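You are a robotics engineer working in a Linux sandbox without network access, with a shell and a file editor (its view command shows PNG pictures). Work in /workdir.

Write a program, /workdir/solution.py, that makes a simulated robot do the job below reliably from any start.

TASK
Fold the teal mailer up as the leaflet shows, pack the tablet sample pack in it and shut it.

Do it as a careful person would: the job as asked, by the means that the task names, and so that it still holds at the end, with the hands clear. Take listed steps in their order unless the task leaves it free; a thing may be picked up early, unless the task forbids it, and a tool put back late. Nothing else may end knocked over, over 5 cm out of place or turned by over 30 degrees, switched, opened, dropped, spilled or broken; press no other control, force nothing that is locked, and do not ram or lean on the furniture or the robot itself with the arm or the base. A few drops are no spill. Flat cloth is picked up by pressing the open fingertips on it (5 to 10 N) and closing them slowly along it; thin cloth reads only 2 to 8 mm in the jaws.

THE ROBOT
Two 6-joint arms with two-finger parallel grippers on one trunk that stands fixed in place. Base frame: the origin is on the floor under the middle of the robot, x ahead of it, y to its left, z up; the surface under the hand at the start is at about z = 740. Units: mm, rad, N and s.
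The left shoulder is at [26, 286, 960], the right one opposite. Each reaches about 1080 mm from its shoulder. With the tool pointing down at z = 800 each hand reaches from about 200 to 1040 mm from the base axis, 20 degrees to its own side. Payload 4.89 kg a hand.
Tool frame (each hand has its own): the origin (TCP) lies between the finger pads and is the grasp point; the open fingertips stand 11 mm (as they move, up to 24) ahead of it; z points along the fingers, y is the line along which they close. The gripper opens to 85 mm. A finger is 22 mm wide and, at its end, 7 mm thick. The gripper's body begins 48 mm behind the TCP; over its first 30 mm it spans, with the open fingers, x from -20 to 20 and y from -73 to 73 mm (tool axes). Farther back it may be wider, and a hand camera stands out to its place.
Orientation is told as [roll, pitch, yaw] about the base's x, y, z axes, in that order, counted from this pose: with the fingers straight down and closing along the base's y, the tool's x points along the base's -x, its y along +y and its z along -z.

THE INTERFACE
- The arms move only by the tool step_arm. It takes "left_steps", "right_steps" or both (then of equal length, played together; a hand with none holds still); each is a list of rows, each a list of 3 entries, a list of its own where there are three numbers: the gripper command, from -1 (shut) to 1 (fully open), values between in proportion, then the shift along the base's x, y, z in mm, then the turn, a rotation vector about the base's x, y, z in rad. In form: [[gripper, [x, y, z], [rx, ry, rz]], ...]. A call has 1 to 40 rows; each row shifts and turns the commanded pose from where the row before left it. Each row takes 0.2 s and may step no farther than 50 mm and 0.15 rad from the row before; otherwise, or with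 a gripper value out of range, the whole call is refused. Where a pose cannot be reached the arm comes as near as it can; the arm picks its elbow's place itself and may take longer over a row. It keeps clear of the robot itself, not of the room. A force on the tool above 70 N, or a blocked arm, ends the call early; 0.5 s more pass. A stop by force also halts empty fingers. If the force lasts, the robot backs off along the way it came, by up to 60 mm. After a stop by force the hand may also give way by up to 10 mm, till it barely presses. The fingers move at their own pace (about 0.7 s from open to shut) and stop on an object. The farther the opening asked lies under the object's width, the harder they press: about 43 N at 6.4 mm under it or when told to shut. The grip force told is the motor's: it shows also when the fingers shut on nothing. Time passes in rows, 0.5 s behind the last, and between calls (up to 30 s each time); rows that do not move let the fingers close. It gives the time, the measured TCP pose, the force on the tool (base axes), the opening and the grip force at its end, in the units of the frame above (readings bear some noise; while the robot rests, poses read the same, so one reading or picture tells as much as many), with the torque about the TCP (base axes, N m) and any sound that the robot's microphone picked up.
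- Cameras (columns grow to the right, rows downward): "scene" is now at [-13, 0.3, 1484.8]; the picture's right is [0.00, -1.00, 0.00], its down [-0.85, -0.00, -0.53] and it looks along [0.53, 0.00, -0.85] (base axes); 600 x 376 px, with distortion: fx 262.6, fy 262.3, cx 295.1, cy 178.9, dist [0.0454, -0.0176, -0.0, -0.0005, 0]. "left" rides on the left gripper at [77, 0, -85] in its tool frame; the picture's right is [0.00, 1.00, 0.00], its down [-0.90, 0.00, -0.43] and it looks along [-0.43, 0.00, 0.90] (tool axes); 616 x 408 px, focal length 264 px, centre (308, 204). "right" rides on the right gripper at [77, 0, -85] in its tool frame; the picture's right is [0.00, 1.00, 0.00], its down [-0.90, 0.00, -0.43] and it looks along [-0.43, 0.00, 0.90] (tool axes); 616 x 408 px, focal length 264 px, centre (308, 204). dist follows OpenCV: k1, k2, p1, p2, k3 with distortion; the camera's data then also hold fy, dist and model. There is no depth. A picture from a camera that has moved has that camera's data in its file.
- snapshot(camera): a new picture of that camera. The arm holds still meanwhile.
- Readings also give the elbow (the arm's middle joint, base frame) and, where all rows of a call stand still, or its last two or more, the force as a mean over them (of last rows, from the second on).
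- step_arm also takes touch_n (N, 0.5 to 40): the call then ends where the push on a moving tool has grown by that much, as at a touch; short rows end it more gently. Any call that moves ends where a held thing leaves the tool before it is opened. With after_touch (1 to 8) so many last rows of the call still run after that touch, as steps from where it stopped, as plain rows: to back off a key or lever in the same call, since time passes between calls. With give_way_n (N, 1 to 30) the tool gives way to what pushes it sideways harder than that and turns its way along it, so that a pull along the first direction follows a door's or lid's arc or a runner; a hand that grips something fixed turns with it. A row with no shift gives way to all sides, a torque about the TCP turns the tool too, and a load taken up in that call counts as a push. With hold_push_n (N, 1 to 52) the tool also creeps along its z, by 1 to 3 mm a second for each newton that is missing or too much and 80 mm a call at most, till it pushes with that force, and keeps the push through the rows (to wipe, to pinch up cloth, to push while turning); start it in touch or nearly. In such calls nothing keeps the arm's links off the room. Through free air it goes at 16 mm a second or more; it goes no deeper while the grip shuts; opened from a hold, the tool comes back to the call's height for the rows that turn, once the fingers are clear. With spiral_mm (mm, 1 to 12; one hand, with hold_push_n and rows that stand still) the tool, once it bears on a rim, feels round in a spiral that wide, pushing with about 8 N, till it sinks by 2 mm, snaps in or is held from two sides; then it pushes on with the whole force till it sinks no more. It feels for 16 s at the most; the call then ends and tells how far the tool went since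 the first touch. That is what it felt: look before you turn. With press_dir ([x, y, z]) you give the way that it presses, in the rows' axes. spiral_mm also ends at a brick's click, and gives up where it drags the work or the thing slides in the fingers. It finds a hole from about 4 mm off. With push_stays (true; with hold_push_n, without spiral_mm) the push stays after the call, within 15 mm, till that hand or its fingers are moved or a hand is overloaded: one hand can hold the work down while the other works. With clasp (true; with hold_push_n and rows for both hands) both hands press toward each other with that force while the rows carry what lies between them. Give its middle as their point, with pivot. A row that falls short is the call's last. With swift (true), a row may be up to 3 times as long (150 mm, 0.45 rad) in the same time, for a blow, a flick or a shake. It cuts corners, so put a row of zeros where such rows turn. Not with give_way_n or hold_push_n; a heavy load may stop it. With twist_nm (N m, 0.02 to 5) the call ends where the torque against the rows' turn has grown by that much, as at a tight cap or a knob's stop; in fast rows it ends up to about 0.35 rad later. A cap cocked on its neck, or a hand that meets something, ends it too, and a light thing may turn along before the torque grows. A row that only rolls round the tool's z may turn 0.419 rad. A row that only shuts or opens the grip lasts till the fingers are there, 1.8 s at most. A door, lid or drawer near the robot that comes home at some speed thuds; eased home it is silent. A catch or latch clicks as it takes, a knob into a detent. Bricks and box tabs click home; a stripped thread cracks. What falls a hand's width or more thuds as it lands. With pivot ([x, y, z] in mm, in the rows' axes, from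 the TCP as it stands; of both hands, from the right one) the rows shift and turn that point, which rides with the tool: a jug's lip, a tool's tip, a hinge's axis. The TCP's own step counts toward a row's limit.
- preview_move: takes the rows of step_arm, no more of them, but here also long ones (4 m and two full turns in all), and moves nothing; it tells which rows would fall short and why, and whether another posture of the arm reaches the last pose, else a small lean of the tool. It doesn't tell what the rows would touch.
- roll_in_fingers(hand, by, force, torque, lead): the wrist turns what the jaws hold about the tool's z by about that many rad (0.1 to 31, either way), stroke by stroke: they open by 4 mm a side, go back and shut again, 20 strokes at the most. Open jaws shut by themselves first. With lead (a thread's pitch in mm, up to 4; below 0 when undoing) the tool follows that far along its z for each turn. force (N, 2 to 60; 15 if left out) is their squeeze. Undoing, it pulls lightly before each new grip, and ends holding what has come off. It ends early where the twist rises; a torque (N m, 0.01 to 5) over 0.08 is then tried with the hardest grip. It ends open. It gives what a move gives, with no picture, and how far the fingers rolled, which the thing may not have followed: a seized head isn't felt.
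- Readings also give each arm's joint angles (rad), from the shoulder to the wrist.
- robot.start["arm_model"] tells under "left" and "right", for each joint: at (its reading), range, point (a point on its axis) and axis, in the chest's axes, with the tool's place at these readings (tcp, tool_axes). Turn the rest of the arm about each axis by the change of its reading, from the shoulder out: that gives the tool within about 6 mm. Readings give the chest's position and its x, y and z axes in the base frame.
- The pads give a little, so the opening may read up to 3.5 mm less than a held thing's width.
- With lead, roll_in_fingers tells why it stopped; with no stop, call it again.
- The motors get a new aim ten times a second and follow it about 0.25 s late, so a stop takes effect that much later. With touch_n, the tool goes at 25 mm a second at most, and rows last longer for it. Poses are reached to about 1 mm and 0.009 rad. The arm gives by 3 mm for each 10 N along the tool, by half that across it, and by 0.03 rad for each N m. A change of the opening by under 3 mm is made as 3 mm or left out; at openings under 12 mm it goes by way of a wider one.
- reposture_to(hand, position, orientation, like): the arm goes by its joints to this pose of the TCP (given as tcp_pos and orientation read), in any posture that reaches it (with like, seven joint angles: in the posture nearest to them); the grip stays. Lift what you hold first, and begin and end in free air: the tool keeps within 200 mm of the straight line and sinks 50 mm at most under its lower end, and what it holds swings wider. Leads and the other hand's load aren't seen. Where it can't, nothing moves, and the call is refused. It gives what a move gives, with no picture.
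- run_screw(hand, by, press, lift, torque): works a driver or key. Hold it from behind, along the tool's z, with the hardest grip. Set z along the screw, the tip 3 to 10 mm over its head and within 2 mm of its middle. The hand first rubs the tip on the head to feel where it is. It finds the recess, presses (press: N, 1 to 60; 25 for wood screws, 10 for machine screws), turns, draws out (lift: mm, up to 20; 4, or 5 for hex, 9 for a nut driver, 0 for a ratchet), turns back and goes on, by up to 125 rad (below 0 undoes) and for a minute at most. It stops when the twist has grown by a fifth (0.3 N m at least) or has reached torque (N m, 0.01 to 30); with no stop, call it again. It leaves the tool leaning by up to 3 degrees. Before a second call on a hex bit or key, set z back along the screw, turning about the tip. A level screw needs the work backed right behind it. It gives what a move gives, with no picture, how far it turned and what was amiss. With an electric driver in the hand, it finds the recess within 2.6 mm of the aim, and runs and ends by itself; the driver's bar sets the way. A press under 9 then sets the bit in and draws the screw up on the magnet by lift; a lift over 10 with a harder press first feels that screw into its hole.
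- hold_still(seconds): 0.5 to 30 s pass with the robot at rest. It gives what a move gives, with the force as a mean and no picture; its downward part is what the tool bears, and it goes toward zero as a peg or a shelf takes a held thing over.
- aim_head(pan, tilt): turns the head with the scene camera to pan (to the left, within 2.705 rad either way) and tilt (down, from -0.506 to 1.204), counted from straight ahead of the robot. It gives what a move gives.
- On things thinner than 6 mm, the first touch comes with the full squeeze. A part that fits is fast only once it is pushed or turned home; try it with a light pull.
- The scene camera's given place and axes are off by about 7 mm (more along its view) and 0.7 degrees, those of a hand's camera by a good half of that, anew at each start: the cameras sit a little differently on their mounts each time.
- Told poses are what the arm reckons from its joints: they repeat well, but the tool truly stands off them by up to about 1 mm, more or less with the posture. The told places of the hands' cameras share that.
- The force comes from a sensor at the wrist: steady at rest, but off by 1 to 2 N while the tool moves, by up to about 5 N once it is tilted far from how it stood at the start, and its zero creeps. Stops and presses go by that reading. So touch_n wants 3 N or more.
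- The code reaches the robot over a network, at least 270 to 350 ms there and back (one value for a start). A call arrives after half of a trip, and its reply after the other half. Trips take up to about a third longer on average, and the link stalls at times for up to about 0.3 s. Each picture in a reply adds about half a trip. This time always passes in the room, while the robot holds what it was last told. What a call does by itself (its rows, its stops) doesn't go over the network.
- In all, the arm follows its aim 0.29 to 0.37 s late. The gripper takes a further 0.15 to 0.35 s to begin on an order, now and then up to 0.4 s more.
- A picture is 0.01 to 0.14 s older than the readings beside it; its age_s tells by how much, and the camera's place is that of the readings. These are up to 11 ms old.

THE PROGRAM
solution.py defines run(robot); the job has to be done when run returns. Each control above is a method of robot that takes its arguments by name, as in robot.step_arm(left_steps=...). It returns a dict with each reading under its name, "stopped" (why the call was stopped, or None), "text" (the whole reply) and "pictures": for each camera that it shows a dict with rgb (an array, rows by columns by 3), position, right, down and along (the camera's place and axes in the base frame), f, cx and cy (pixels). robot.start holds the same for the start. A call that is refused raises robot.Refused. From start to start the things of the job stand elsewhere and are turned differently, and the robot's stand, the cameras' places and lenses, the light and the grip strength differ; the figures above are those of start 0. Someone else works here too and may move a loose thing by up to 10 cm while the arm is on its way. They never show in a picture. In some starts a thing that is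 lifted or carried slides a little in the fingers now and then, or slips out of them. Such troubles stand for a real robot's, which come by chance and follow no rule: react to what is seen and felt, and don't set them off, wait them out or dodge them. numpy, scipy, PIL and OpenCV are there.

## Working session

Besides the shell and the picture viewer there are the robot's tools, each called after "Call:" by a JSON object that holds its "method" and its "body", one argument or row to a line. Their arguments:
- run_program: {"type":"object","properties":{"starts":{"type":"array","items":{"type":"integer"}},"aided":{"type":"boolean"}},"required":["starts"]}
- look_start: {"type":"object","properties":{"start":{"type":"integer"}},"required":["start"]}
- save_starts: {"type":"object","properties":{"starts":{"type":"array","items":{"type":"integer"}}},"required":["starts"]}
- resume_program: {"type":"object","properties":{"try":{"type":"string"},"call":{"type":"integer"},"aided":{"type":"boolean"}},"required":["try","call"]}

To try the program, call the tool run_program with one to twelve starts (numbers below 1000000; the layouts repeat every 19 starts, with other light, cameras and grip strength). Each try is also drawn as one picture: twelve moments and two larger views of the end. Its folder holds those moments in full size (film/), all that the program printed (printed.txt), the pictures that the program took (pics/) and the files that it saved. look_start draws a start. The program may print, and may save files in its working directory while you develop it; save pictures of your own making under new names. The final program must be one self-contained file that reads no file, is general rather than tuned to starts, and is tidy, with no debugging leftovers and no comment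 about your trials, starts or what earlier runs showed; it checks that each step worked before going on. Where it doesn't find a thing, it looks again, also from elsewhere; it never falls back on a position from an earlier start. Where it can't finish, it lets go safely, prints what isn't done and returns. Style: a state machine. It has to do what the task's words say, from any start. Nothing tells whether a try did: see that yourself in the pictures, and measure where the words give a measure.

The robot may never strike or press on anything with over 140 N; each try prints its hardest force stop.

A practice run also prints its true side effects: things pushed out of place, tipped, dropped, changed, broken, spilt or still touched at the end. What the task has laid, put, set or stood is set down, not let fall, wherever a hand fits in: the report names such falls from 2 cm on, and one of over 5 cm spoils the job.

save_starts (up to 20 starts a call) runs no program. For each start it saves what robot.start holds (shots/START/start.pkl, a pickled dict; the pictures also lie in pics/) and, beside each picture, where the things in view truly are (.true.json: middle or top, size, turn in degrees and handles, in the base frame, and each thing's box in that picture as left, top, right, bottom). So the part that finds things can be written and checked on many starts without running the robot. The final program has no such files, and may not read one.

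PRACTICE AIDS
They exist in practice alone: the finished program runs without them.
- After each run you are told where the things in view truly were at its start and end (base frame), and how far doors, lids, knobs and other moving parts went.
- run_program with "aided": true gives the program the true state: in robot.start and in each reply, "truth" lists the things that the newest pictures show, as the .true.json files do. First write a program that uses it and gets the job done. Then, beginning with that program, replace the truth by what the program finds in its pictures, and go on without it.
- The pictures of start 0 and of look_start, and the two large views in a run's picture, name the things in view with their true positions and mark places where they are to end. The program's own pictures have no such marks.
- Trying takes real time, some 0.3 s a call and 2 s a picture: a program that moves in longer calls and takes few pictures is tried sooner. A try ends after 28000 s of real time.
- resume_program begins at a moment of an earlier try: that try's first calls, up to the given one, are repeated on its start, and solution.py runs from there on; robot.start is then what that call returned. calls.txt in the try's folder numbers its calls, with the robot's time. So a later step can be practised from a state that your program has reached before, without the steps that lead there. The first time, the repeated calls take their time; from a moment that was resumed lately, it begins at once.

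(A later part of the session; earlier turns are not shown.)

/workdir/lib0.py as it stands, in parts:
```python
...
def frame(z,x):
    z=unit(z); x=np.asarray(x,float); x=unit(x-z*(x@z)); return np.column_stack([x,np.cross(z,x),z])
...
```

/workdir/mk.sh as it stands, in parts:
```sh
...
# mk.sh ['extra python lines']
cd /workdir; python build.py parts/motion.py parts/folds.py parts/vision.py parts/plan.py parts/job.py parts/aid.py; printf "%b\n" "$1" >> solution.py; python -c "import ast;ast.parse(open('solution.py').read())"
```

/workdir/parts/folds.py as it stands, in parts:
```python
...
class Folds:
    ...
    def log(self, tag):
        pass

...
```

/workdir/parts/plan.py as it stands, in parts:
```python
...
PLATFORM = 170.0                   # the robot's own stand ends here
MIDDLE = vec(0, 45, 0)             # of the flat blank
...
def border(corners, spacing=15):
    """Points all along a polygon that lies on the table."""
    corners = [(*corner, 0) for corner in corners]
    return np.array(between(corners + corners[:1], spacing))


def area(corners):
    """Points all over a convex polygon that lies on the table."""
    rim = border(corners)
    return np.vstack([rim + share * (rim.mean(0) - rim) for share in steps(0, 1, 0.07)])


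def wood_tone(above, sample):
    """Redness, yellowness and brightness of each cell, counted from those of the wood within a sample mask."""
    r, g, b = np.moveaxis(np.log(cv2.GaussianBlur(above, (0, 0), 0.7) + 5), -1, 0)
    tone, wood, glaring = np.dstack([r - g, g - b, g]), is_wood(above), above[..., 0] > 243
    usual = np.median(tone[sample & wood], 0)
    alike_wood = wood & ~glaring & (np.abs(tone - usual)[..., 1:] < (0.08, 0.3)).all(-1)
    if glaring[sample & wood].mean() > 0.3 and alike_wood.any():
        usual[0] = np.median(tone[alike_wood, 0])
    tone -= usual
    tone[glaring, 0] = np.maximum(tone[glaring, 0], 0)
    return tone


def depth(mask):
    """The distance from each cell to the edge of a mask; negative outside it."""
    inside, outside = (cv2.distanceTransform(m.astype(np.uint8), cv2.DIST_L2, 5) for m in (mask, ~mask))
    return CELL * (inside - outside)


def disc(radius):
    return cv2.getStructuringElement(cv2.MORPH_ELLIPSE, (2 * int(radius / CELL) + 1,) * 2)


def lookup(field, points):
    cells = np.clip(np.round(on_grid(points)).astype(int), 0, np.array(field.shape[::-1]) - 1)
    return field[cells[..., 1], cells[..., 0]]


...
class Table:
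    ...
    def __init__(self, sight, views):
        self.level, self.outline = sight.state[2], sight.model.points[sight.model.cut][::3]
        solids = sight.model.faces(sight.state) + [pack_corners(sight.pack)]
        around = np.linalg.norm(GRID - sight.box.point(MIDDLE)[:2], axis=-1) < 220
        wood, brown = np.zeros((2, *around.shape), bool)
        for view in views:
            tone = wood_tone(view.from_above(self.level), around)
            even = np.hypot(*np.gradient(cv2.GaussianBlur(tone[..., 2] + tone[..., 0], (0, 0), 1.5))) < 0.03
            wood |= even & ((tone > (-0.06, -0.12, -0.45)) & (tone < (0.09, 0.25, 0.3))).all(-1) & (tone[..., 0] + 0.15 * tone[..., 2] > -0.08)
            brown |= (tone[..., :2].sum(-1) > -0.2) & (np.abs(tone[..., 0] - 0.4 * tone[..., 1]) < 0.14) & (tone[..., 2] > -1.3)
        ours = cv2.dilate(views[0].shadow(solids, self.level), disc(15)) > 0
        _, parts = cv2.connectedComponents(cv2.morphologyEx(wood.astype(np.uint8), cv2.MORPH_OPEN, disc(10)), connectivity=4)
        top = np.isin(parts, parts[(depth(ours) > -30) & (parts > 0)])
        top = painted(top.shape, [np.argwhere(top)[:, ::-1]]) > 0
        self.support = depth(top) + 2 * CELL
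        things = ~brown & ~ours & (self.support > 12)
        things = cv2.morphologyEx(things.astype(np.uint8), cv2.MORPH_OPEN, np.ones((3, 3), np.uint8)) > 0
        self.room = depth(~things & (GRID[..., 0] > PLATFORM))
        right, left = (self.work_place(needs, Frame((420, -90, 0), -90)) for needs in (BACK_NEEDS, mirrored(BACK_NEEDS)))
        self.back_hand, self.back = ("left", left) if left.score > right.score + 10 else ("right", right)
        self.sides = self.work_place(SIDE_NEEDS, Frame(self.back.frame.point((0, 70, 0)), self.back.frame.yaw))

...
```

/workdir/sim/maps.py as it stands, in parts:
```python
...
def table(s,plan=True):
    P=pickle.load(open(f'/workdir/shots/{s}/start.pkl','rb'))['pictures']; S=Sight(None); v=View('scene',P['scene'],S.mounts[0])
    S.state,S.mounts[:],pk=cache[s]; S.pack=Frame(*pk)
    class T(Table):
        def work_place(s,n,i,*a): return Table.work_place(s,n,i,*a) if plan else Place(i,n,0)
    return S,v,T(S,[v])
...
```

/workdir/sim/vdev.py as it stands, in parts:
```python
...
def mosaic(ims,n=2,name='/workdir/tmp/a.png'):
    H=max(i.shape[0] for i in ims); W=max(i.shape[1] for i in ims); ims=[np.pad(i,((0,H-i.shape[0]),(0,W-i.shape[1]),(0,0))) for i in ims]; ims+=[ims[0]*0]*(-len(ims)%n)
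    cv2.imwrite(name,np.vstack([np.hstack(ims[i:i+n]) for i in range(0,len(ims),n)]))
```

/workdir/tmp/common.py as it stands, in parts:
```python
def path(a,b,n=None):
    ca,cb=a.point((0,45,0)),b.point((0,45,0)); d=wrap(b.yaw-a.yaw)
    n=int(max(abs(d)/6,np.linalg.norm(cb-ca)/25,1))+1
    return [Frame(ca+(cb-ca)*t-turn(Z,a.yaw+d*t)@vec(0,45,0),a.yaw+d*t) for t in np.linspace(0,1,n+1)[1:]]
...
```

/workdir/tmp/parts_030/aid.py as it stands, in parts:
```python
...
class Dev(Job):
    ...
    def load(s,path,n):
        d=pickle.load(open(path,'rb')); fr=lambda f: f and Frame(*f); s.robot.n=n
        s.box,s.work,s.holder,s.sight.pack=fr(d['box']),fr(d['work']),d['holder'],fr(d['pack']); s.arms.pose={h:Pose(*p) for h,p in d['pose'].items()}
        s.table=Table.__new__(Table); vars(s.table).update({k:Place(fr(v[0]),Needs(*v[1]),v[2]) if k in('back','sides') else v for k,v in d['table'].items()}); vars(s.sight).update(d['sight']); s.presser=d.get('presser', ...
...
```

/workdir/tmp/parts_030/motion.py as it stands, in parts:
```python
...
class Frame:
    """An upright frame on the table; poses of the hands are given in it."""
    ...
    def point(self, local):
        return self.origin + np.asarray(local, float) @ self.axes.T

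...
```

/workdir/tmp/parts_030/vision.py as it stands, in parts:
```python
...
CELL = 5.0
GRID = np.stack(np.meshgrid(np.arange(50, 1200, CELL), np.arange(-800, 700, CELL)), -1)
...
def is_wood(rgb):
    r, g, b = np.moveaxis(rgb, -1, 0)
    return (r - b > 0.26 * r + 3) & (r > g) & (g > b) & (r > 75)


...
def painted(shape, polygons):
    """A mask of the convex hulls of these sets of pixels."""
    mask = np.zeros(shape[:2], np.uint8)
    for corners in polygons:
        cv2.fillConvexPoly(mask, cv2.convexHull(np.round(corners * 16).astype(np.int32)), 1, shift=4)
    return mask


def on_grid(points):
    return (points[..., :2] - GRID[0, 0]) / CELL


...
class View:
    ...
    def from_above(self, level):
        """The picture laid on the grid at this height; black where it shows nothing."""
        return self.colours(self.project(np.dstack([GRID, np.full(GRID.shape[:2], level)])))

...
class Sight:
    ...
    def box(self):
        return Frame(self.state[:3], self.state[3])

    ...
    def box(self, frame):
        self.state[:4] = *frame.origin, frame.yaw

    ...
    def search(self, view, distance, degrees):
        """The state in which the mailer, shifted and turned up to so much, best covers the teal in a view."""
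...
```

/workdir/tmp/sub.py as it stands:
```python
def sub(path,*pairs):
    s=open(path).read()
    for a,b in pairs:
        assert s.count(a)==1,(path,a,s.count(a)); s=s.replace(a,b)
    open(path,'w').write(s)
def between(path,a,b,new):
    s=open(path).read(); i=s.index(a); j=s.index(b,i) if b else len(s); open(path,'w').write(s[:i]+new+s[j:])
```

View /workdir/tmp/a.png

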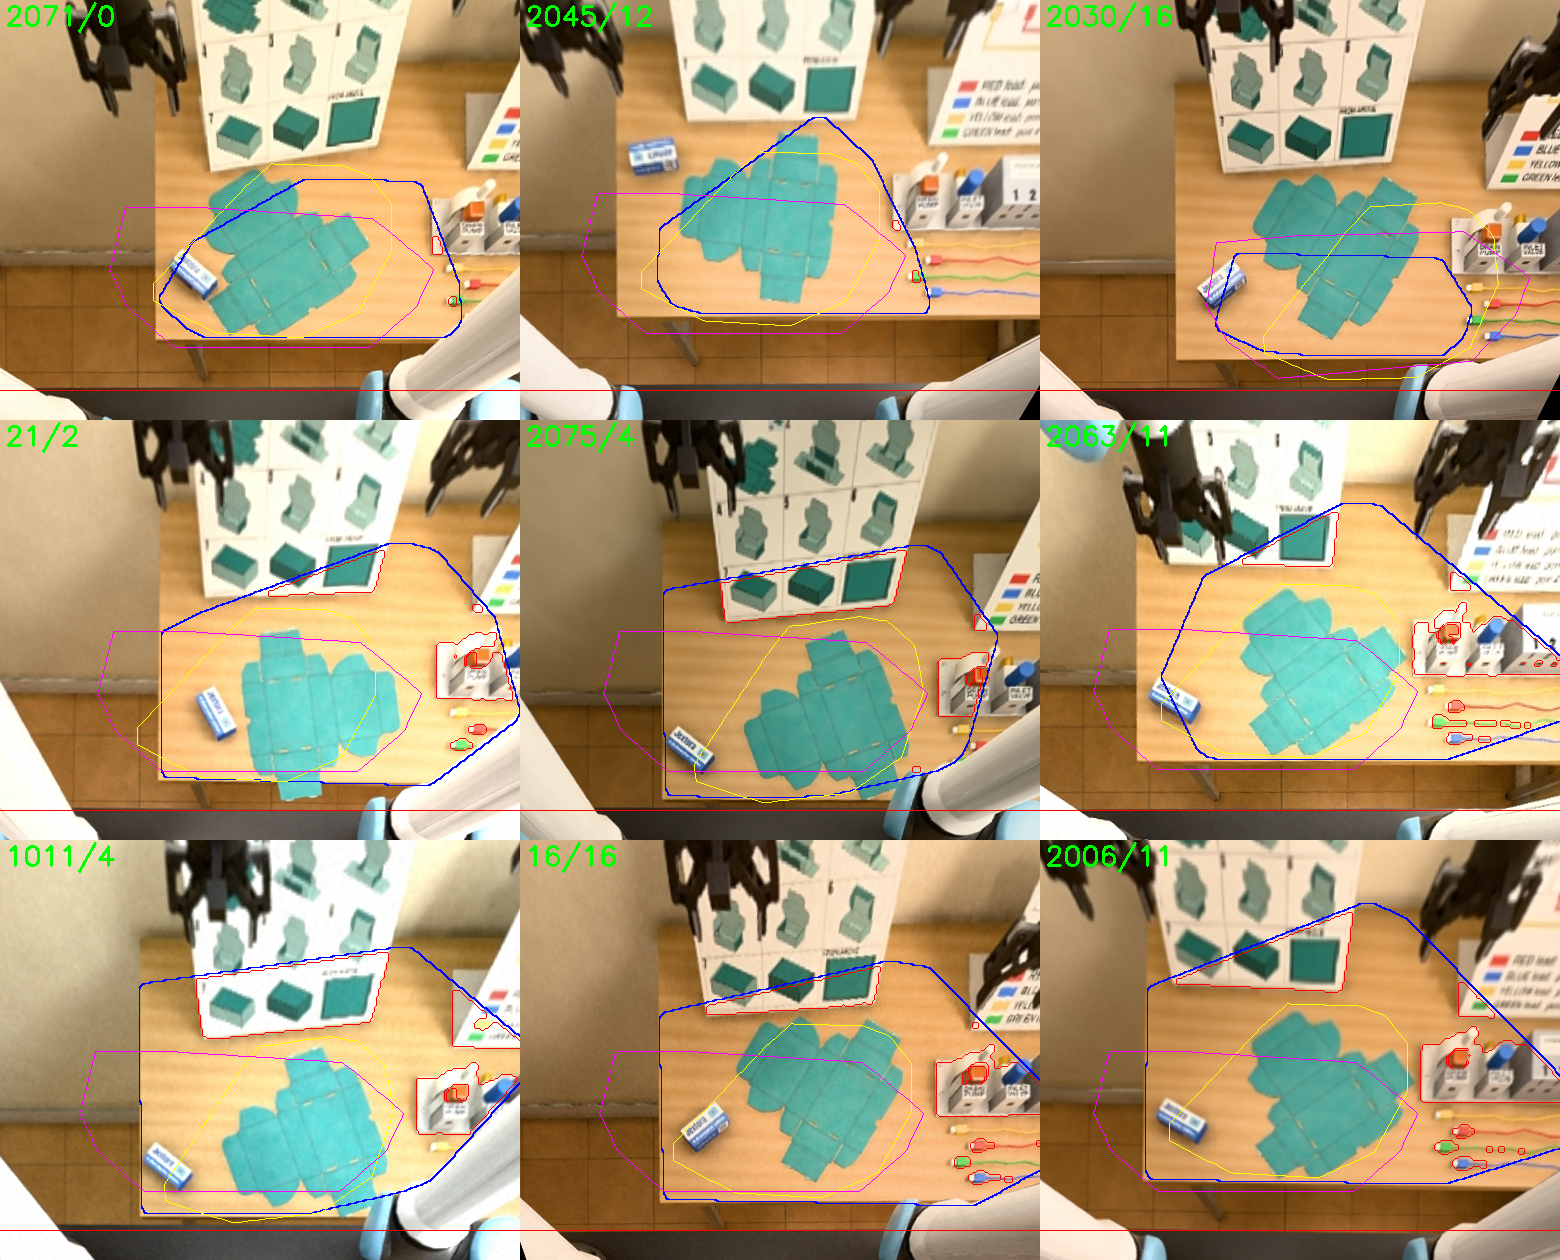

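```bash
cd /workdir/sim; cat > tones.py <<'E'
from maps import *
ims=[]
for s in eval(sys.argv[1]):
    S,v,tb=table(s,False); above=v.from_above(740)
    r,g,b=np.moveaxis(np.log(cv2.GaussianBlur(above,(0,0),0.7)+5),-1,0); around=np.linalg.norm(GRID-S.box.point(MIDDLE)[:2],axis=-1)<220
    t=np.dstack([r-g,g-b,g]); t-=np.median(t[around&is_wood(above)],0)
    f=lambda a,k:cv2.applyColorMap(np.clip(128+a*128/k,0,255).astype('u1'),cv2.COLORMAP_JET)
    for im in(above[...,::-1].astype('u1'),f(t[...,0],.2),f(t[...,1],.3),f(t[...,2],1),f(t[...,0]+t[...,1],.4)):
        ims.append(np.ascontiguousarray(im.transpose(1,0,2)[::-1,::-1]))
mosaic(ims,5)
E
python tones.py "[2071,2030,2063,2006,3]"
```

```text
(no output)
```

View /workdir/tmp/a.png

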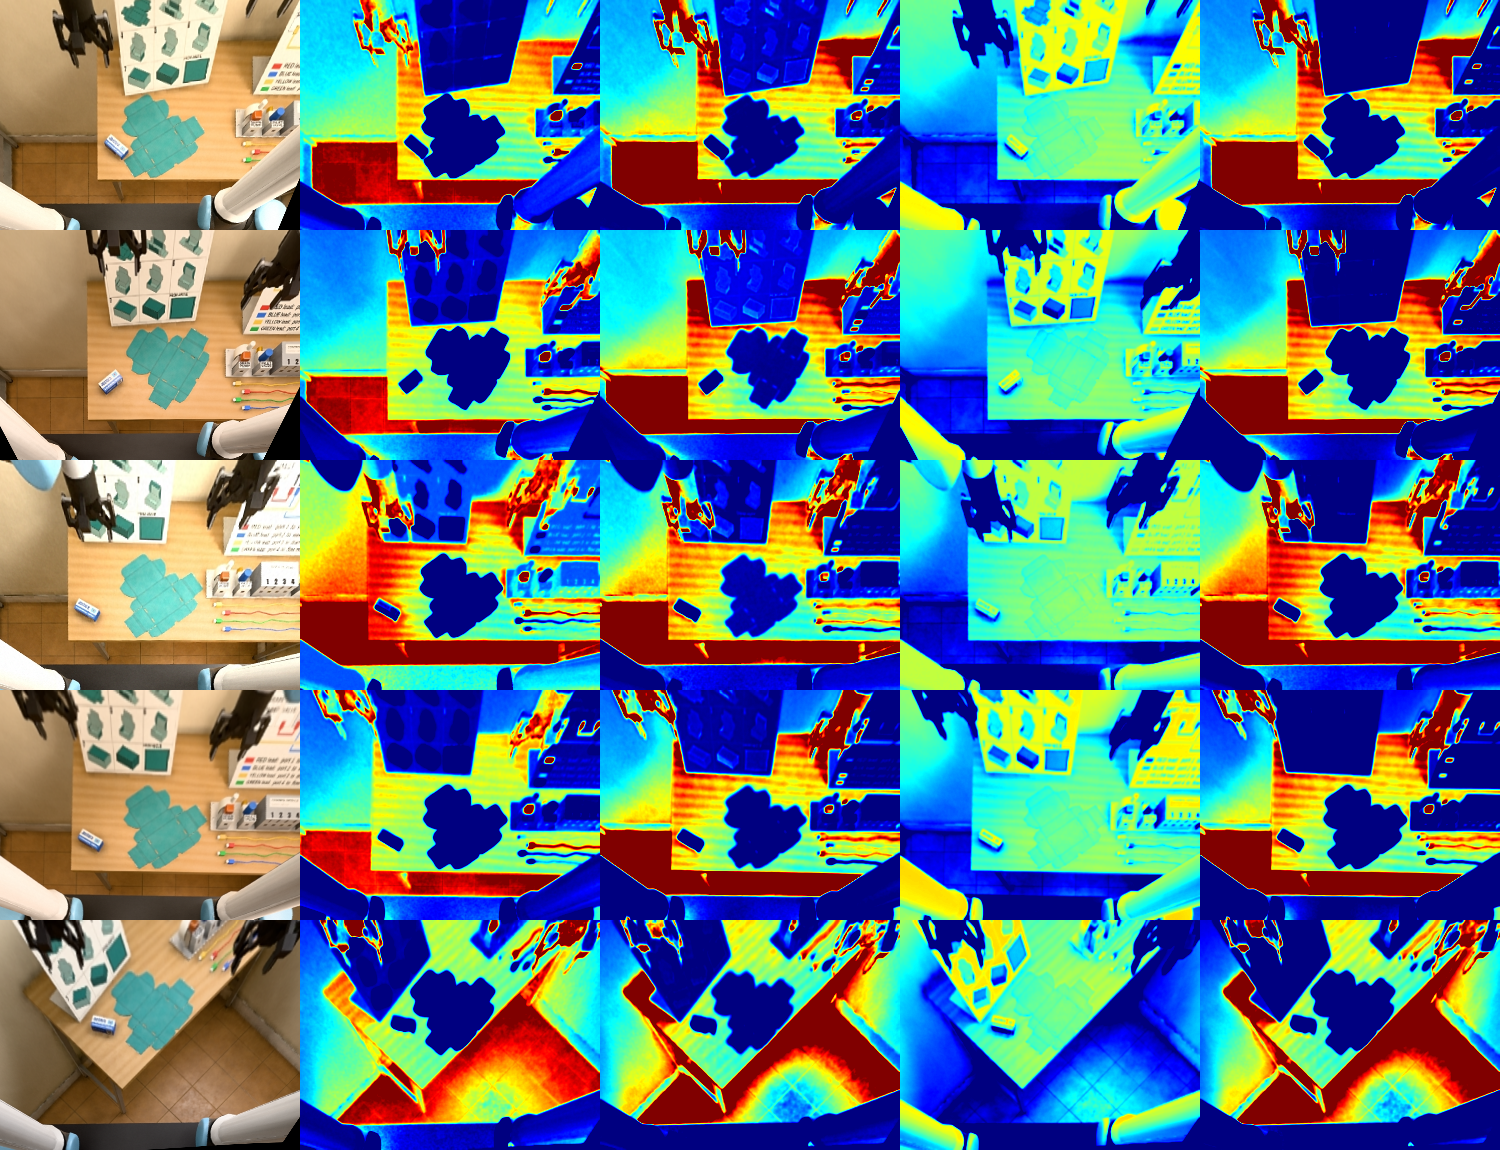

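```bash
cd /workdir; python - <<'E'
import sys; sys.path.insert(0,'tmp')
from sub import *
between('parts/plan.py','def wood_tone','def depth(mask)','')
between('parts/plan.py','def lookup(','def lookup(','''def table_cells(above, around):
    """In a view from above: the wood that spreads from around the blank to the nearest edges, and all that is brown."""
    r, g, b = np.moveaxis(np.log(cv2.GaussianBlur(above, (0, 0), 0.7) + 5), -1, 0)
    tone = np.dstack([r - g, g - b, g])
    tone -= np.median(tone[around & is_wood(above)], 0)
    redness, yellowness, light = np.moveaxis(tone, -1, 0)
    brown = (redness + yellowness > -0.2) & (np.abs(redness - 0.4 * yellowness) < 0.2) & (light > -1.3)
    inside = cv2.erode((around & (np.abs(tone) < (0.06, 0.1, 0.15)).all(-1)).astype(np.uint8), disc(10)) > 0
    outside = ~brown | (light < -0.7) | (GRID[..., 0] < PLATFORM) | (GRID[..., 1] > GRID[-3, 0, 1])
    seeds = np.select([outside, inside], [2, 1]).astype(np.int32)
    return cv2.watershed(np.clip(128 + tone * (300, 200, 150), 0, 255).astype(np.uint8), seeds) == 1, brown


''')
between('parts/plan.py','        wood, brown = np.zeros','        ours =','''        wood, brown = np.any([table_cells(view.from_above(self.level), around) for view in views], 0)
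''')
sub('parts/plan.py',('depth(top) + 2 * CELL','depth(top) + CELL'))
E
cd sim; python maps.py;  python maps.py "[2071,2045,2030,21,2075,2063,1011,16,3]"
```

```text
0 0:0/12/0/0 19:0/0/0/0 38:0/0/0/0 57:20/0/0/0 76:0/9/0/0 95:0/0/0/0 114:0/0/0/1 133:14/0/0/0 152:22/0/44/0 171:0/0/0/0 190:0/0/0/0 209:0/9/2/3 2014:127/0/166/0 2033:14/26/13/9 2052:18/32/9/16 2071:7/0/0/0
1 1:22/4/47/4 20:11/0/21/0 2015:39/85/9/58 2034:3/0/12/0 2053:236/0/212/0 2072:27/12/10/4
2 2:3/5/22/0 21:0/2/0/0 2016:2/0/0/0 2035:12/0/11/0 2054:0/1/0/0 2073:25/0/53/0
3 3:60/0/52/4 22:0/44/1/17 41:0/0/0/1 60:12/0/0/0 2017:25/1/45/2 2036:0/245/6/197 2055:0/13/8/9 2074:0/0/0/0
4 4:119/5/153/20 23:40/176/66/20 1011:108/8/26/0 2018:0/98/14/32 2037:57/25/10/15 2056:0/8/0/6 2075:161/0/168/0
5 5:4/0/1/1 24:0/14/0/1 2000:66/0/90/0 2019:31/0/9/0 2038:0/4/0/0 2057:0/4/0/2 2076:0/0/0/0
6 6:0/6/0/1 25:17/2/8/0 2001:189/25/229/0 2020:0/0/1/4 2039:13/17/30/0 2058:218/0/263/24 2077:42/0/58/0
7 7:183/0/75/0 26:0/0/0/0 2002:0/0/0/1 2021:0/1/0/0 2040:3/3/0/0 2059:0/0/0/0 2078:0/0/0/2
8 8:7/23/0/6 27:0/12/0/0 2003:0/25/0/6 2022:73/0/84/0 2041:29/0/36/0 2060:29/0/10/0
9 9:0/0/0/0 28:1/13/18/1 2004:217/0/120/3 2023:0/7/0/1 2042:137/0/38/0 2061:54/0/14/0
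10 10:0/0/1/1 29:0/0/0/0 2005:4/0/15/3 2024:275/0/85/0 2043:45/7/10/0 2062:0/37/0/0
11 11:0/0/0/0 30:0/0/0/13 2006:0/7/25/31 2025:247/0/136/0 2044:0/0/7/3 2063:0/0/0/3
12 12:632/0/542/0 31:0/0/3/0 2007:25/0/60/5 2026:0/0/0/0 2045:0/0/1/0 2064:0/0/4/4
13 13:190/14/180/0 32:0/0/0/0 2008:2/22/12/6 2027:117/31/34/12 2046:12/13/0/4 2065:82/7/34/0
14 14:0/173/18/28 33:98/0/25/14 2009:49/124/11/91 2028:0/67/2/35 2047:0/0/6/0 2066:0/0/0/5
15 15:0/0/0/0 34:0/10/0/3 2010:0/0/0/1 2029:0/0/0/0 2048:0/0/0/0 2067:0/0/0/0
16 16:35/0/57/0 35:136/0/129/0 2011:347/0/190/4 2030:0/55/0/42 2049:0/77/0/101 2068:31/6/2/4
17 17:0/0/0/0 36:0/0/0/0 2012:0/0/0/0 2031:0/0/0/0 2050:0/0/0/0 2069:168/0/120/0
18 18:0/0/0/0 37:8/0/3/0 2013:0/2/0/0 2032:0/0/0/0 2051:80/0/18/0 2070:0/0/0/0
```

View /workdir/tmp/a.png

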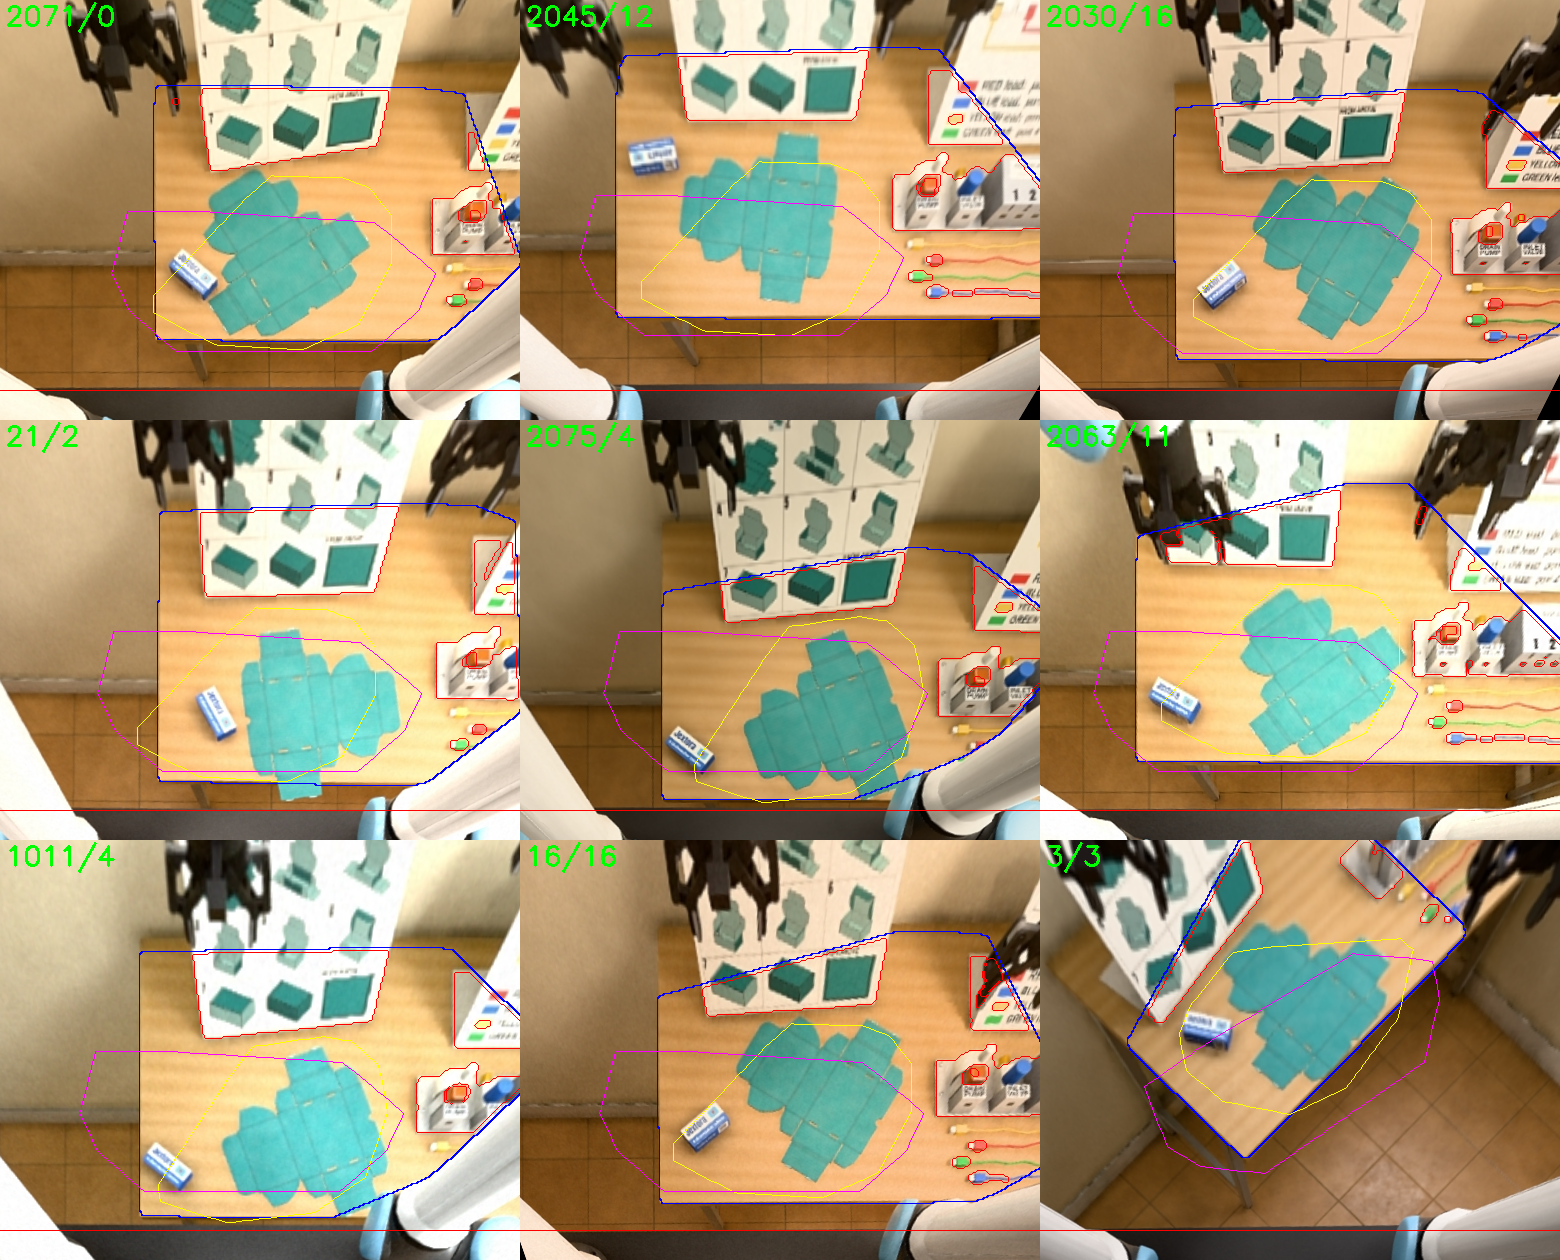

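```bash
cd /workdir/sim; cat > maps2.py <<'E'
from maps import *
def things(L):
    T={}
    for s in cache:
        if s%19==L:
            for c in('scene','left','right'):
                d=json.load(open(f'/workdir/shots/{s}/pics/000_{c}.true.json')); d=d if isinstance(d,list) else next(x for x in d.values() if isinstance(x,list))
                T.update({t['name']:t for t in d if not t['name'].startswith(('teal','tablet'))})
    return T
for L in eval(sys.argv[1]):
    T=things(L); rect=lambda t:Frame((*t['centre'][:2],740),t['yaw']).point(np.array([(-1,-1,0),(1,-1,0),(1,1,0),(-1,1,0)])*np.array(t['size'])/2)
    true=depth(painted(GRID.shape,[on_grid(rect(t)) for t in T.values() if 'size' in t and t['foot_top_z'][0]>735 and max(t['size'][:2])<700])==0)
    R=rect(T['mailer leaflet']); line=np.linspace(R[0],R[1],20); out=[]
    ss=[s for s in cache if s%19==L]; tb={s:table(s) for s in ss}; sup=np.median([t[2].support for t in tb.values()],0)
    for s,(S,v,t) in tb.items():
        d=lambda pl:'%d,%d,%d r%.0f s%.0f'%(*pl.frame.origin[:2],pl.frame.yaw,lookup(true,pl.frame.point(area(pl.needs.room))).min(),lookup(sup,pl.frame.point(border(pl.needs.feet))).min())
        out.append('%d leaf%.0f %s %s | %s'%(s,lookup(t.room,line).max(),t.back_hand[0],d(t.back),d(t.sides)))
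    worst=lambda o:min(map(int,re.findall(r' r(-?\d+)',o)+[int(x)+10 for x in re.findall(r' s(-?\d+)',o)]))
    out.sort(key=worst); print(L,'leaf',sorted(int(re.search(r'leaf(-?\d+)',o).group(1)) for o in out)[-3:],' ;; '.join([out[0],out[-1]]),flush=True)
E
(python maps2.py "range(0,19,2)" > ../tmp/m0.txt & python maps2.py "range(1,19,2)" > ../tmp/m1.txt; wait); cat ../tmp/m0.txt ../tmp/m1.txt | sort -n
```

```text
0 leaf [18, 21, 28] 209 leaf21 r 400,-95,-90 r20 s50 | 465,-90,-90 r40 s120 ;; 0 leaf5 r 380,-105,-90 r40 s30 | 465,-80,-90 r50 s119
1 leaf [11, 14, 16] 2015 leaf11 r 370,-65,-90 r25 s75 | 465,45,-90 r82 s135 ;; 2034 leaf-5 r 360,-50,-90 r35 s65 | 465,55,-90 r92 s125
2 leaf [7, 10, 11] 2073 leaf10 r 365,-75,-90 r25 s68 | 465,-50,-90 r85 s130 ;; 2 leaf5 r 350,-20,-90 r35 s25 | 465,-20,-90 r90 s100
3 leaf [20, 21, 26] 2036 leaf7 l 605,-125,-45 r32 s-10 | 595,-95,-50 r76 s-6 ;; 41 leaf15 l 650,-130,-40 r16 s11 | 615,-65,-55 r83 s23
4 leaf [18, 18, 25] 2018 leaf25 r 325,-110,-80 r10 s35 | 465,15,-90 r25 s110 ;; 2037 leaf-5 r 315,-155,-80 r25 s30 | 455,115,-90 r40 s10
5 leaf [14, 14, 21] 5 leaf21 r 390,-90,-90 r25 s45 | 465,-85,-90 r45 s120 ;; 24 leaf5 r 375,-90,-90 r40 s30 | 465,-75,-90 r55 s120
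6 leaf [14, 16, 28] 2058 leaf28 r 385,-90,-90 r11 s40 | 465,-90,-90 r40 s120 ;; 25 leaf5 r 370,-140,-90 r38 s25 | 465,-75,-90 r55 s120
7 leaf [16, 21, 22] 2078 leaf22 r 420,-90,-90 r75 s25 | 490,-70,-90 r22 s95 ;; 2040 leaf5 r 420,-90,-90 r75 s25 | 490,-50,-90 r36 s95
8 leaf [7, 14, 18] 2060 leaf14 r 385,-75,-90 r22 s80 | 465,-60,-90 r77 s140 ;; 27 leaf7 r 365,-75,-90 r42 s70 | 465,-55,-90 r82 s135
9 leaf [22, 22, 26] 2061 leaf15 r 335,-95,-80 r15 s-2 | 465,50,-90 r32 s130 ;; 28 leaf15 r 335,-80,-85 r14 s15 | 465,50,-90 r32 s130
10 leaf [18, 21, 21] 2024 leaf21 r 405,-90,-90 r20 s52 | 470,-90,-90 r40 s120 ;; 2062 leaf10 r 385,-90,-90 r40 s32 | 465,-70,-90 r60 s115
11 leaf [18, 21, 21] 11 leaf7 r 420,-10,-90 r40 s75 | 470,65,-90 r45 s125 ;; 2063 leaf14 r 420,-10,-90 r40 s75 | 465,60,-90 r40 s120
13 leaf [10, 10, 16] 2027 leaf16 r 375,-90,-90 r20 s80 | 465,-55,-90 r82 s132 ;; 2065 leaf-5 r 355,-35,-90 r40 s38 | 465,-35,-90 r102 s112
15 leaf [10, 11, 15] 2010 leaf10 r 410,-90,-90 r30 s65 | 470,-90,-90 r40 s128 ;; 2048 leaf5 r 400,-90,-90 r40 s55 | 465,-90,-90 r40 s123
17 leaf [7, 7, 11] 2050 leaf11 r 325,-25,-85 r20 s60 | 490,0,-85 r30 s130 ;; 2069 leaf5 r 320,-15,-85 r25 s55 | 490,5,-85 r30 s125Traceback (most recent call last):
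  File "/workdir/sim/maps2.py", line 13, in <module>
    R=rect(T['mailer leaflet']); line=np.linspace(R[0],R[1],20); out=[]
           ~^^^^^^^^^^^^^^^^^^
KeyError: 'mailer leaflet'
```

```bash
cd /workdir; ls; ls parts sim tmp | head -150; wc -l parts/*.py; cat mkfinal.py
```

```text
__pycache__
build.py
lib0.py
mk.sh
mkfinal.py
parts
pics
runs
shots
sim
solution.py
start0
tmp
parts:
aid.py
folds.py
job.py
motion.py
plan.py
vision.py

sim:
dev.py
dry.py
light.py
local.py
looks.py
m1.py
m2.py
many.sh
maps.py
maps2.py
ov.py
p1.py
p2.py
p3.py
places.py
places2.py
replay.py
res.py
swept.py
swept2.py
t0.py
t1.py
t2.py
t3.py
t4.py
tmove.py
tones.py
v1.py
vdev.py
world.py
wrists.py

tmp:
a.png
aid_old.py
b.png
c.png
cal.pkl
common.py
e1.py
e2.py
e3.py
e4.py
e5.py
e6.py
e7.py
e8.py
e9.py
ears.st
exp_slide.py
final_v1.py
geo.py
m0.txt
m1.txt
m_3.txt
m_a.txt
m_b.txt
mos.py
o1.txt
o2.txt
o4.png
o5.png
o6.png
o7.png
o8.png
oraw4.png
oraw5.png
oraw6.png
oraw7.png
oraw8.png
ortho.py
parts_029
parts_030
r1.txt
r2.txt
show.sh
sides.st
st.py
state.py
sub.py
swept.pkl
top.py
tuck.st
walls.st
wings.st
   85 parts/aid.py
  492 parts/folds.py
  362 parts/job.py
  199 parts/motion.py
  178 parts/plan.py
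  384 parts/vision.py
 1700 total
import re,ast
HEAD='''"""Folds the teal mailer, packs the tablet sample pack in it and shuts it.

Arms plays lists of hand poses, Folds holds the motions of each step in the mailer's frame, Sight fits a model of the
mailer to the pictures, Table plans where on the table the work is done, and Job is the state machine that joins them.
Lengths are in mm and angles in degrees. The mailer's frame lies under the middle of its floor, with X to its right
side and Y to its back wall.
"""'''
out=[]
for f in 'motion folds vision plan job'.split():
    s=open('/workdir/parts/%s.py'%f).read()
    s=re.sub(r'^from (motion|folds|vision|model|aid|job|plan) import \*\n','',s,flags=re.M)
    s=re.sub(r'^ *self\.(log\(|note\(|score = ).*\n','',s,flags=re.M)
    s=re.sub(r'    def (log|note)\(self, .*\):\n        pass\n\n','',s)
    out.append(s.strip('\n'))
s=HEAD+'\n'+'\n\n\n'.join(out)+'\n'
a='''    def run(self, state=("survey",)):\n        tries = Counter()\n'''
assert a in s
s=s.replace(a,'''    def run(self):\n        state, tries = ("survey",), Counter()\n''')
ast.parse(s)
assert 'self.log' not in s and 'self.note' not in s and 'truth' not in s
open('/workdir/solution.py','w').write(s)
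names=[n.name for n in ast.walk(ast.parse(s)) if isinstance(n,(ast.FunctionDef,ast.ClassDef))]+re.findall(r'^\s*([A-Z_]{3,}) =',s,flags=re.M)
print(len(s.splitlines()),'lines; used once:',[n for n in names if len(re.findall(r'\b%s\b'%n,s))<2])
```

```bash
cd /workdir; cat parts/plan.py
```

```text
from vision import *

PLATFORM = 170.0                   # the robot's own stand ends here
MIDDLE = vec(0, 45, 0)             # of the flat blank
BLANK_PARTS = [[(-210, -57), (-141, -111), (141, -111), (210, -57), (210, 57), (141, 109), (-141, 109), (-210, 57)],
               [(-127, 109), (127, 109), (127, 200), (70, 268), (-70, 268), (-127, 200)]]
FRONT_ROOM = [(-100, -180), (100, -180), (100, 0), (-100, 0)]

# What a stage of the work needs, in the mailer's frame: the outline of all that moves, that of what moves as low as
# the pack, the points that must lie on the table, and where the left and the right wrist go.
Needs = namedtuple("Needs", "room low feet left right")
BACK_NEEDS = Needs(room=[(-306, -21), (-153, -102), (66, -115), (207, -51), (290, 100), (290, 220), (231, 292), (165, 315),
                         (-12, 320), (-75, 264), (-306, 21)],
                   low=[(-213, -51), (-51, -81), (207, -51), (198, 255), (-75, 264), (-132, 201), (-213, 51)],
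                   feet=[(-205, -55), (-205, 55), (130, -55), (130, 60), (0, 220)],
                   left=[(-36, -56), (-234, 0), (-119, -70)], right=[(0, 375), (210, 386), (350, 210), (290, 5), (-20, 85)])
SIDE_NEEDS = Needs(room=[(-405, 0), (-363, -90), (-243, -195), (243, -195), (363, -90), (405, 0), (369, 33), (252, 129),
                         (-180, 156), (-366, 156)],
                   low=[(-339, -12), (-243, -102), (243, -102), (339, 0), (228, 111), (-294, 123), (-339, 12)],
                   feet=[(-130, -55), (-130, 55), (130, -55), (130, 55)],
                   left=[(-368, -90), (-434, 0), (-405, 150), (0, -220), (0, 250)], right=[(368, -90), (434, 0), (412, 90)])
FRONT_NEEDS = Needs(room=BLANK_PARTS[0][:5] + [(127, 190), (70, 256), (-70, 256), (-127, 190), (-210, 57)], low=FRONT_ROOM,
                    feet=[(-70, -125), (70, -125), (70, 55), (-70, 55)], left=[(0, 164)], right=[(0, -195)])
Place = namedtuple("Place", "frame needs score")


def mirrored(needs):
    room, low, feet, left, right = ([(-u, v) for u, v in points] for points in needs)
    return Needs(room, low, feet, right, left)


def front_hand(box):
    """The hand that raises the front wall."""
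    return "right" if box.axes[1, 1] > 0 else "left"


def border(corners, spacing=15):
    """Points all along a polygon that lies on the table."""
    corners = [(*corner, 0) for corner in corners]
    return np.array(between(corners + corners[:1], spacing))


def area(corners):
    """Points all over a convex polygon that lies on the table."""
    rim = border(corners)
    return np.vstack([rim + share * (rim.mean(0) - rim) for share in steps(0, 1, 0.07)])


def depth(mask):
    """The distance from each cell to the edge of a mask; negative outside it."""
    inside, outside = (cv2.distanceTransform(m.astype(np.uint8), cv2.DIST_L2, 5) for m in (mask, ~mask))
    return CELL * (inside - outside)


def disc(radius):
    return cv2.getStructuringElement(cv2.MORPH_ELLIPSE, (2 * int(radius / CELL) + 1,) * 2)


def table_cells(above, around):
    """In a view from above: the wood that spreads from around the blank to the nearest edges, and all that is brown."""
    r, g, b = np.moveaxis(np.log(cv2.GaussianBlur(above, (0, 0), 0.7) + 5), -1, 0)
    tone = np.dstack([r - g, g - b, g])
    tone -= np.median(tone[around & is_wood(above)], 0)
    redness, yellowness, light = np.moveaxis(tone, -1, 0)
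    brown = (redness + yellowness > -0.2) & (np.abs(redness - 0.4 * yellowness) < 0.2) & (light > -1.3)
    inside = cv2.erode((around & (np.abs(tone) < (0.06, 0.1, 0.15)).all(-1)).astype(np.uint8), disc(10)) > 0
    outside = ~brown | (light < -0.7) | (GRID[..., 0] < PLATFORM) | (GRID[..., 1] > GRID[-3, 0, 1])
    seeds = np.select([outside, inside], [2, 1]).astype(np.int32)
    return cv2.watershed(np.clip(128 + tone * (300, 200, 150), 0, 255).astype(np.uint8), seeds) == 1, brown


def lookup(field, points):
    cells = np.clip(np.round(on_grid(points)).astype(int), 0, np.array(field.shape[::-1]) - 1)
    return field[cells[..., 1], cells[..., 0]]


def least(field, points, yaw):
    """For each cell, the least of a field over these points of a frame that stands on the cell."""
    cells = np.round((points @ turn(Z, yaw).T)[:, :2] / CELL).astype(int)
    half = np.abs(cells).max()
    kernel = np.zeros((2 * half + 1,) * 2, np.uint8)
    kernel[cells[:, 1] + half, cells[:, 0] + half] = 1
    return cv2.erode(field, kernel, borderType=cv2.BORDER_CONSTANT, borderValue=-1000)


def glide(first, last):
    """Frames from one to the other; the blank turns about its middle."""
    keys = [(*first.point(MIDDLE), 4 * first.yaw), (*last.point(MIDDLE), 4 * (first.yaw + wrap(last.yaw - first.yaw)))]
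    keys[1] = keys[1][:3] + (keys[1][3] + 1e-6,)
    return [Frame(key[:3] - turn(Z, key[3] / 4) @ MIDDLE, key[3] / 4) for key in between(keys, 20)[1:]]


class Table:
    """A map of the table: support is the distance from its edge, room that from the things on it."""

    def __init__(self, sight, views):
        self.level, self.outline = sight.state[2], sight.model.points[sight.model.cut][::3]
        solids = sight.model.faces(sight.state) + [pack_corners(sight.pack)]
        around = np.linalg.norm(GRID - sight.box.point(MIDDLE)[:2], axis=-1) < 220
        wood, brown = np.any([table_cells(view.from_above(self.level), around) for view in views], 0)
        ours = cv2.dilate(views[0].shadow(solids, self.level), disc(15)) > 0
        _, parts = cv2.connectedComponents(cv2.morphologyEx(wood.astype(np.uint8), cv2.MORPH_OPEN, disc(10)), connectivity=4)
        top = np.isin(parts, parts[(depth(ours) > -30) & (parts > 0)])
        top = painted(top.shape, [np.argwhere(top)[:, ::-1]]) > 0
        self.support = depth(top) + CELL
        things = ~brown & ~ours & (self.support > 12)
        things = cv2.morphologyEx(things.astype(np.uint8), cv2.MORPH_OPEN, np.ones((3, 3), np.uint8)) > 0
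        self.room = depth(~things & (GRID[..., 0] > PLATFORM))
        right, left = (self.work_place(needs, Frame((420, -90, 0), -90)) for needs in (BACK_NEEDS, mirrored(BACK_NEEDS)))
        self.back_hand, self.back = ("left", left) if left.score > right.score + 10 else ("right", right)
        self.sides = self.work_place(SIDE_NEEDS, Frame(self.back.frame.point((0, 70, 0)), self.back.frame.yaw))

    def best(self, score, yaws):
        """The frame at which score(yaw), a map, is highest, and that score."""
        maps = np.array([score(yaw) for yaw in yaws])
        index, row, column = np.unravel_index(maps.argmax(), maps.shape)
        return Frame((*GRID[row, column], self.level), yaws[index]), maps.max()

    def work_place(self, needs, ideal, yaws=range(-135, -39, 5)):
        """The place nearest to an ideal frame where the mailer has room for a stage and both hands reach it."""
        def lack(values, wanted):
            return np.maximum(wanted - values, 0) ** 2

        def score(yaw):
            cost = lack(least(self.room, area(needs.room), yaw), 32) / 15
            cost += lack(least(self.support, border(needs.feet), yaw), 17) / 40
            for hand, shoulder in SHOULDERS.items():
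                for wrist in getattr(needs, hand):
                    reach = np.linalg.norm(GRID + (turn(Z, yaw) @ (*wrist, 0))[:2] - shoulder, axis=-1)
                    cost += (lack(reach, 315) + lack(-reach, -870)) / 10
            return -cost - 0.03 * np.linalg.norm(GRID - ideal.origin[:2], axis=-1) - 0.4 * abs(yaw - ideal.yaw)

        frame, value = self.best(score, yaws)
        return Place(frame, needs, value)

    def front_place(self, box):
        """Where the flat blank is to lie while its front wall is raised: where it is, unless that is out of reach."""
        needs = FRONT_NEEDS if front_hand(box) == "right" else mirrored(FRONT_NEEDS)
        reaches = [np.linalg.norm(box.point((*getattr(needs, hand)[0], 0))[:2] - SHOULDERS[hand]) for hand in HANDS]
        if min(reaches) > 260 and lookup(self.support, box.point(border(needs.feet))).min() > 0:
            return box
        return self.work_place(needs, box, [box.yaw]).frame

    def route(self, first, last):
        """Frames that slide the blank to an open spot, turn it there and slide it on."""
        def through(spot):
            a, b = (Frame(spot - f.axes @ MIDDLE, f.yaw) for f in (first, last))
            return glide(first, a) + glide(a, b) + glide(b, last)

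        def cost(frames):
            room = lookup(self.room, np.array([f.point(self.outline) for f in frames])).min(1)
            support = lookup(self.support, np.array([f.origin for f in frames]))
            return (np.maximum(30 - room, 0) ** 2).sum() + (np.maximum(60 - support, 0) ** 2).sum() + 10 * len(frames)

        offsets = steps(-105, 105, 15)
        return min((through(last.point(MIDDLE) + vec(x, y, 0)) for x in offsets for y in offsets), key=cost)

    def free_of(self, first, box):
        """The distance from all that the blank and the hands need on their way from the first frame, by box, on."""
        frames = [first] + glide(first, box) + self.route(box, self.back.frame)
        needed = [f.point(border(corners)) for f in frames for corners in BLANK_PARTS]
        needed += [f.point(border(BLANK_PARTS[0])) for f in glide(self.back.frame, self.sides.frame)]
        needed += [box.point(border(FRONT_ROOM))] + [place.frame.point(border(place.needs.low)) for place in (self.back, self.sides)]
        return depth(painted(GRID.shape, map(on_grid, needed)) == 0)

    def pack_margin(self, free, yaw):
        """A map of how much room a pack has to spare, with the hand that grips it."""
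        pack = border([(-55, -26), (55, -26), (55, 26), (-55, 26)], 10)
        hand = border([(-90, -30), (-30, -65), (30, -65), (90, -30), (90, 30), (30, 65), (-30, 65), (-90, 30)])
        return np.min([least(free, pack, yaw), least(self.support, 0.6 * pack, yaw), least(self.room, hand, yaw)], 0)

    def pack_place(self, free, pack):
        """A spot near the pack, left of the work place, where it is out of the way."""
        line = [lookup(self.room, pack.origin[:2] + share * (GRID - pack.origin[:2])) for share in steps(0, 1, 0.05)]
        detour = np.maximum(min(70, line[0].min()) - np.min(line, 0), 0) + 0.04 * np.linalg.norm(GRID - pack.origin[:2], axis=-1)
        detour += np.maximum(330 - np.linalg.norm(GRID - SHOULDERS["left"], axis=-1), 0)
        detour += np.maximum((GRID - self.sides.frame.origin[:2]) @ self.sides.frame.axes[:2, 0] + 180, 0)
        return self.best(lambda yaw: np.minimum(self.pack_margin(free, yaw), 25) - detour, pack.yaw + np.arange(-75, 91, 15))[0]
```

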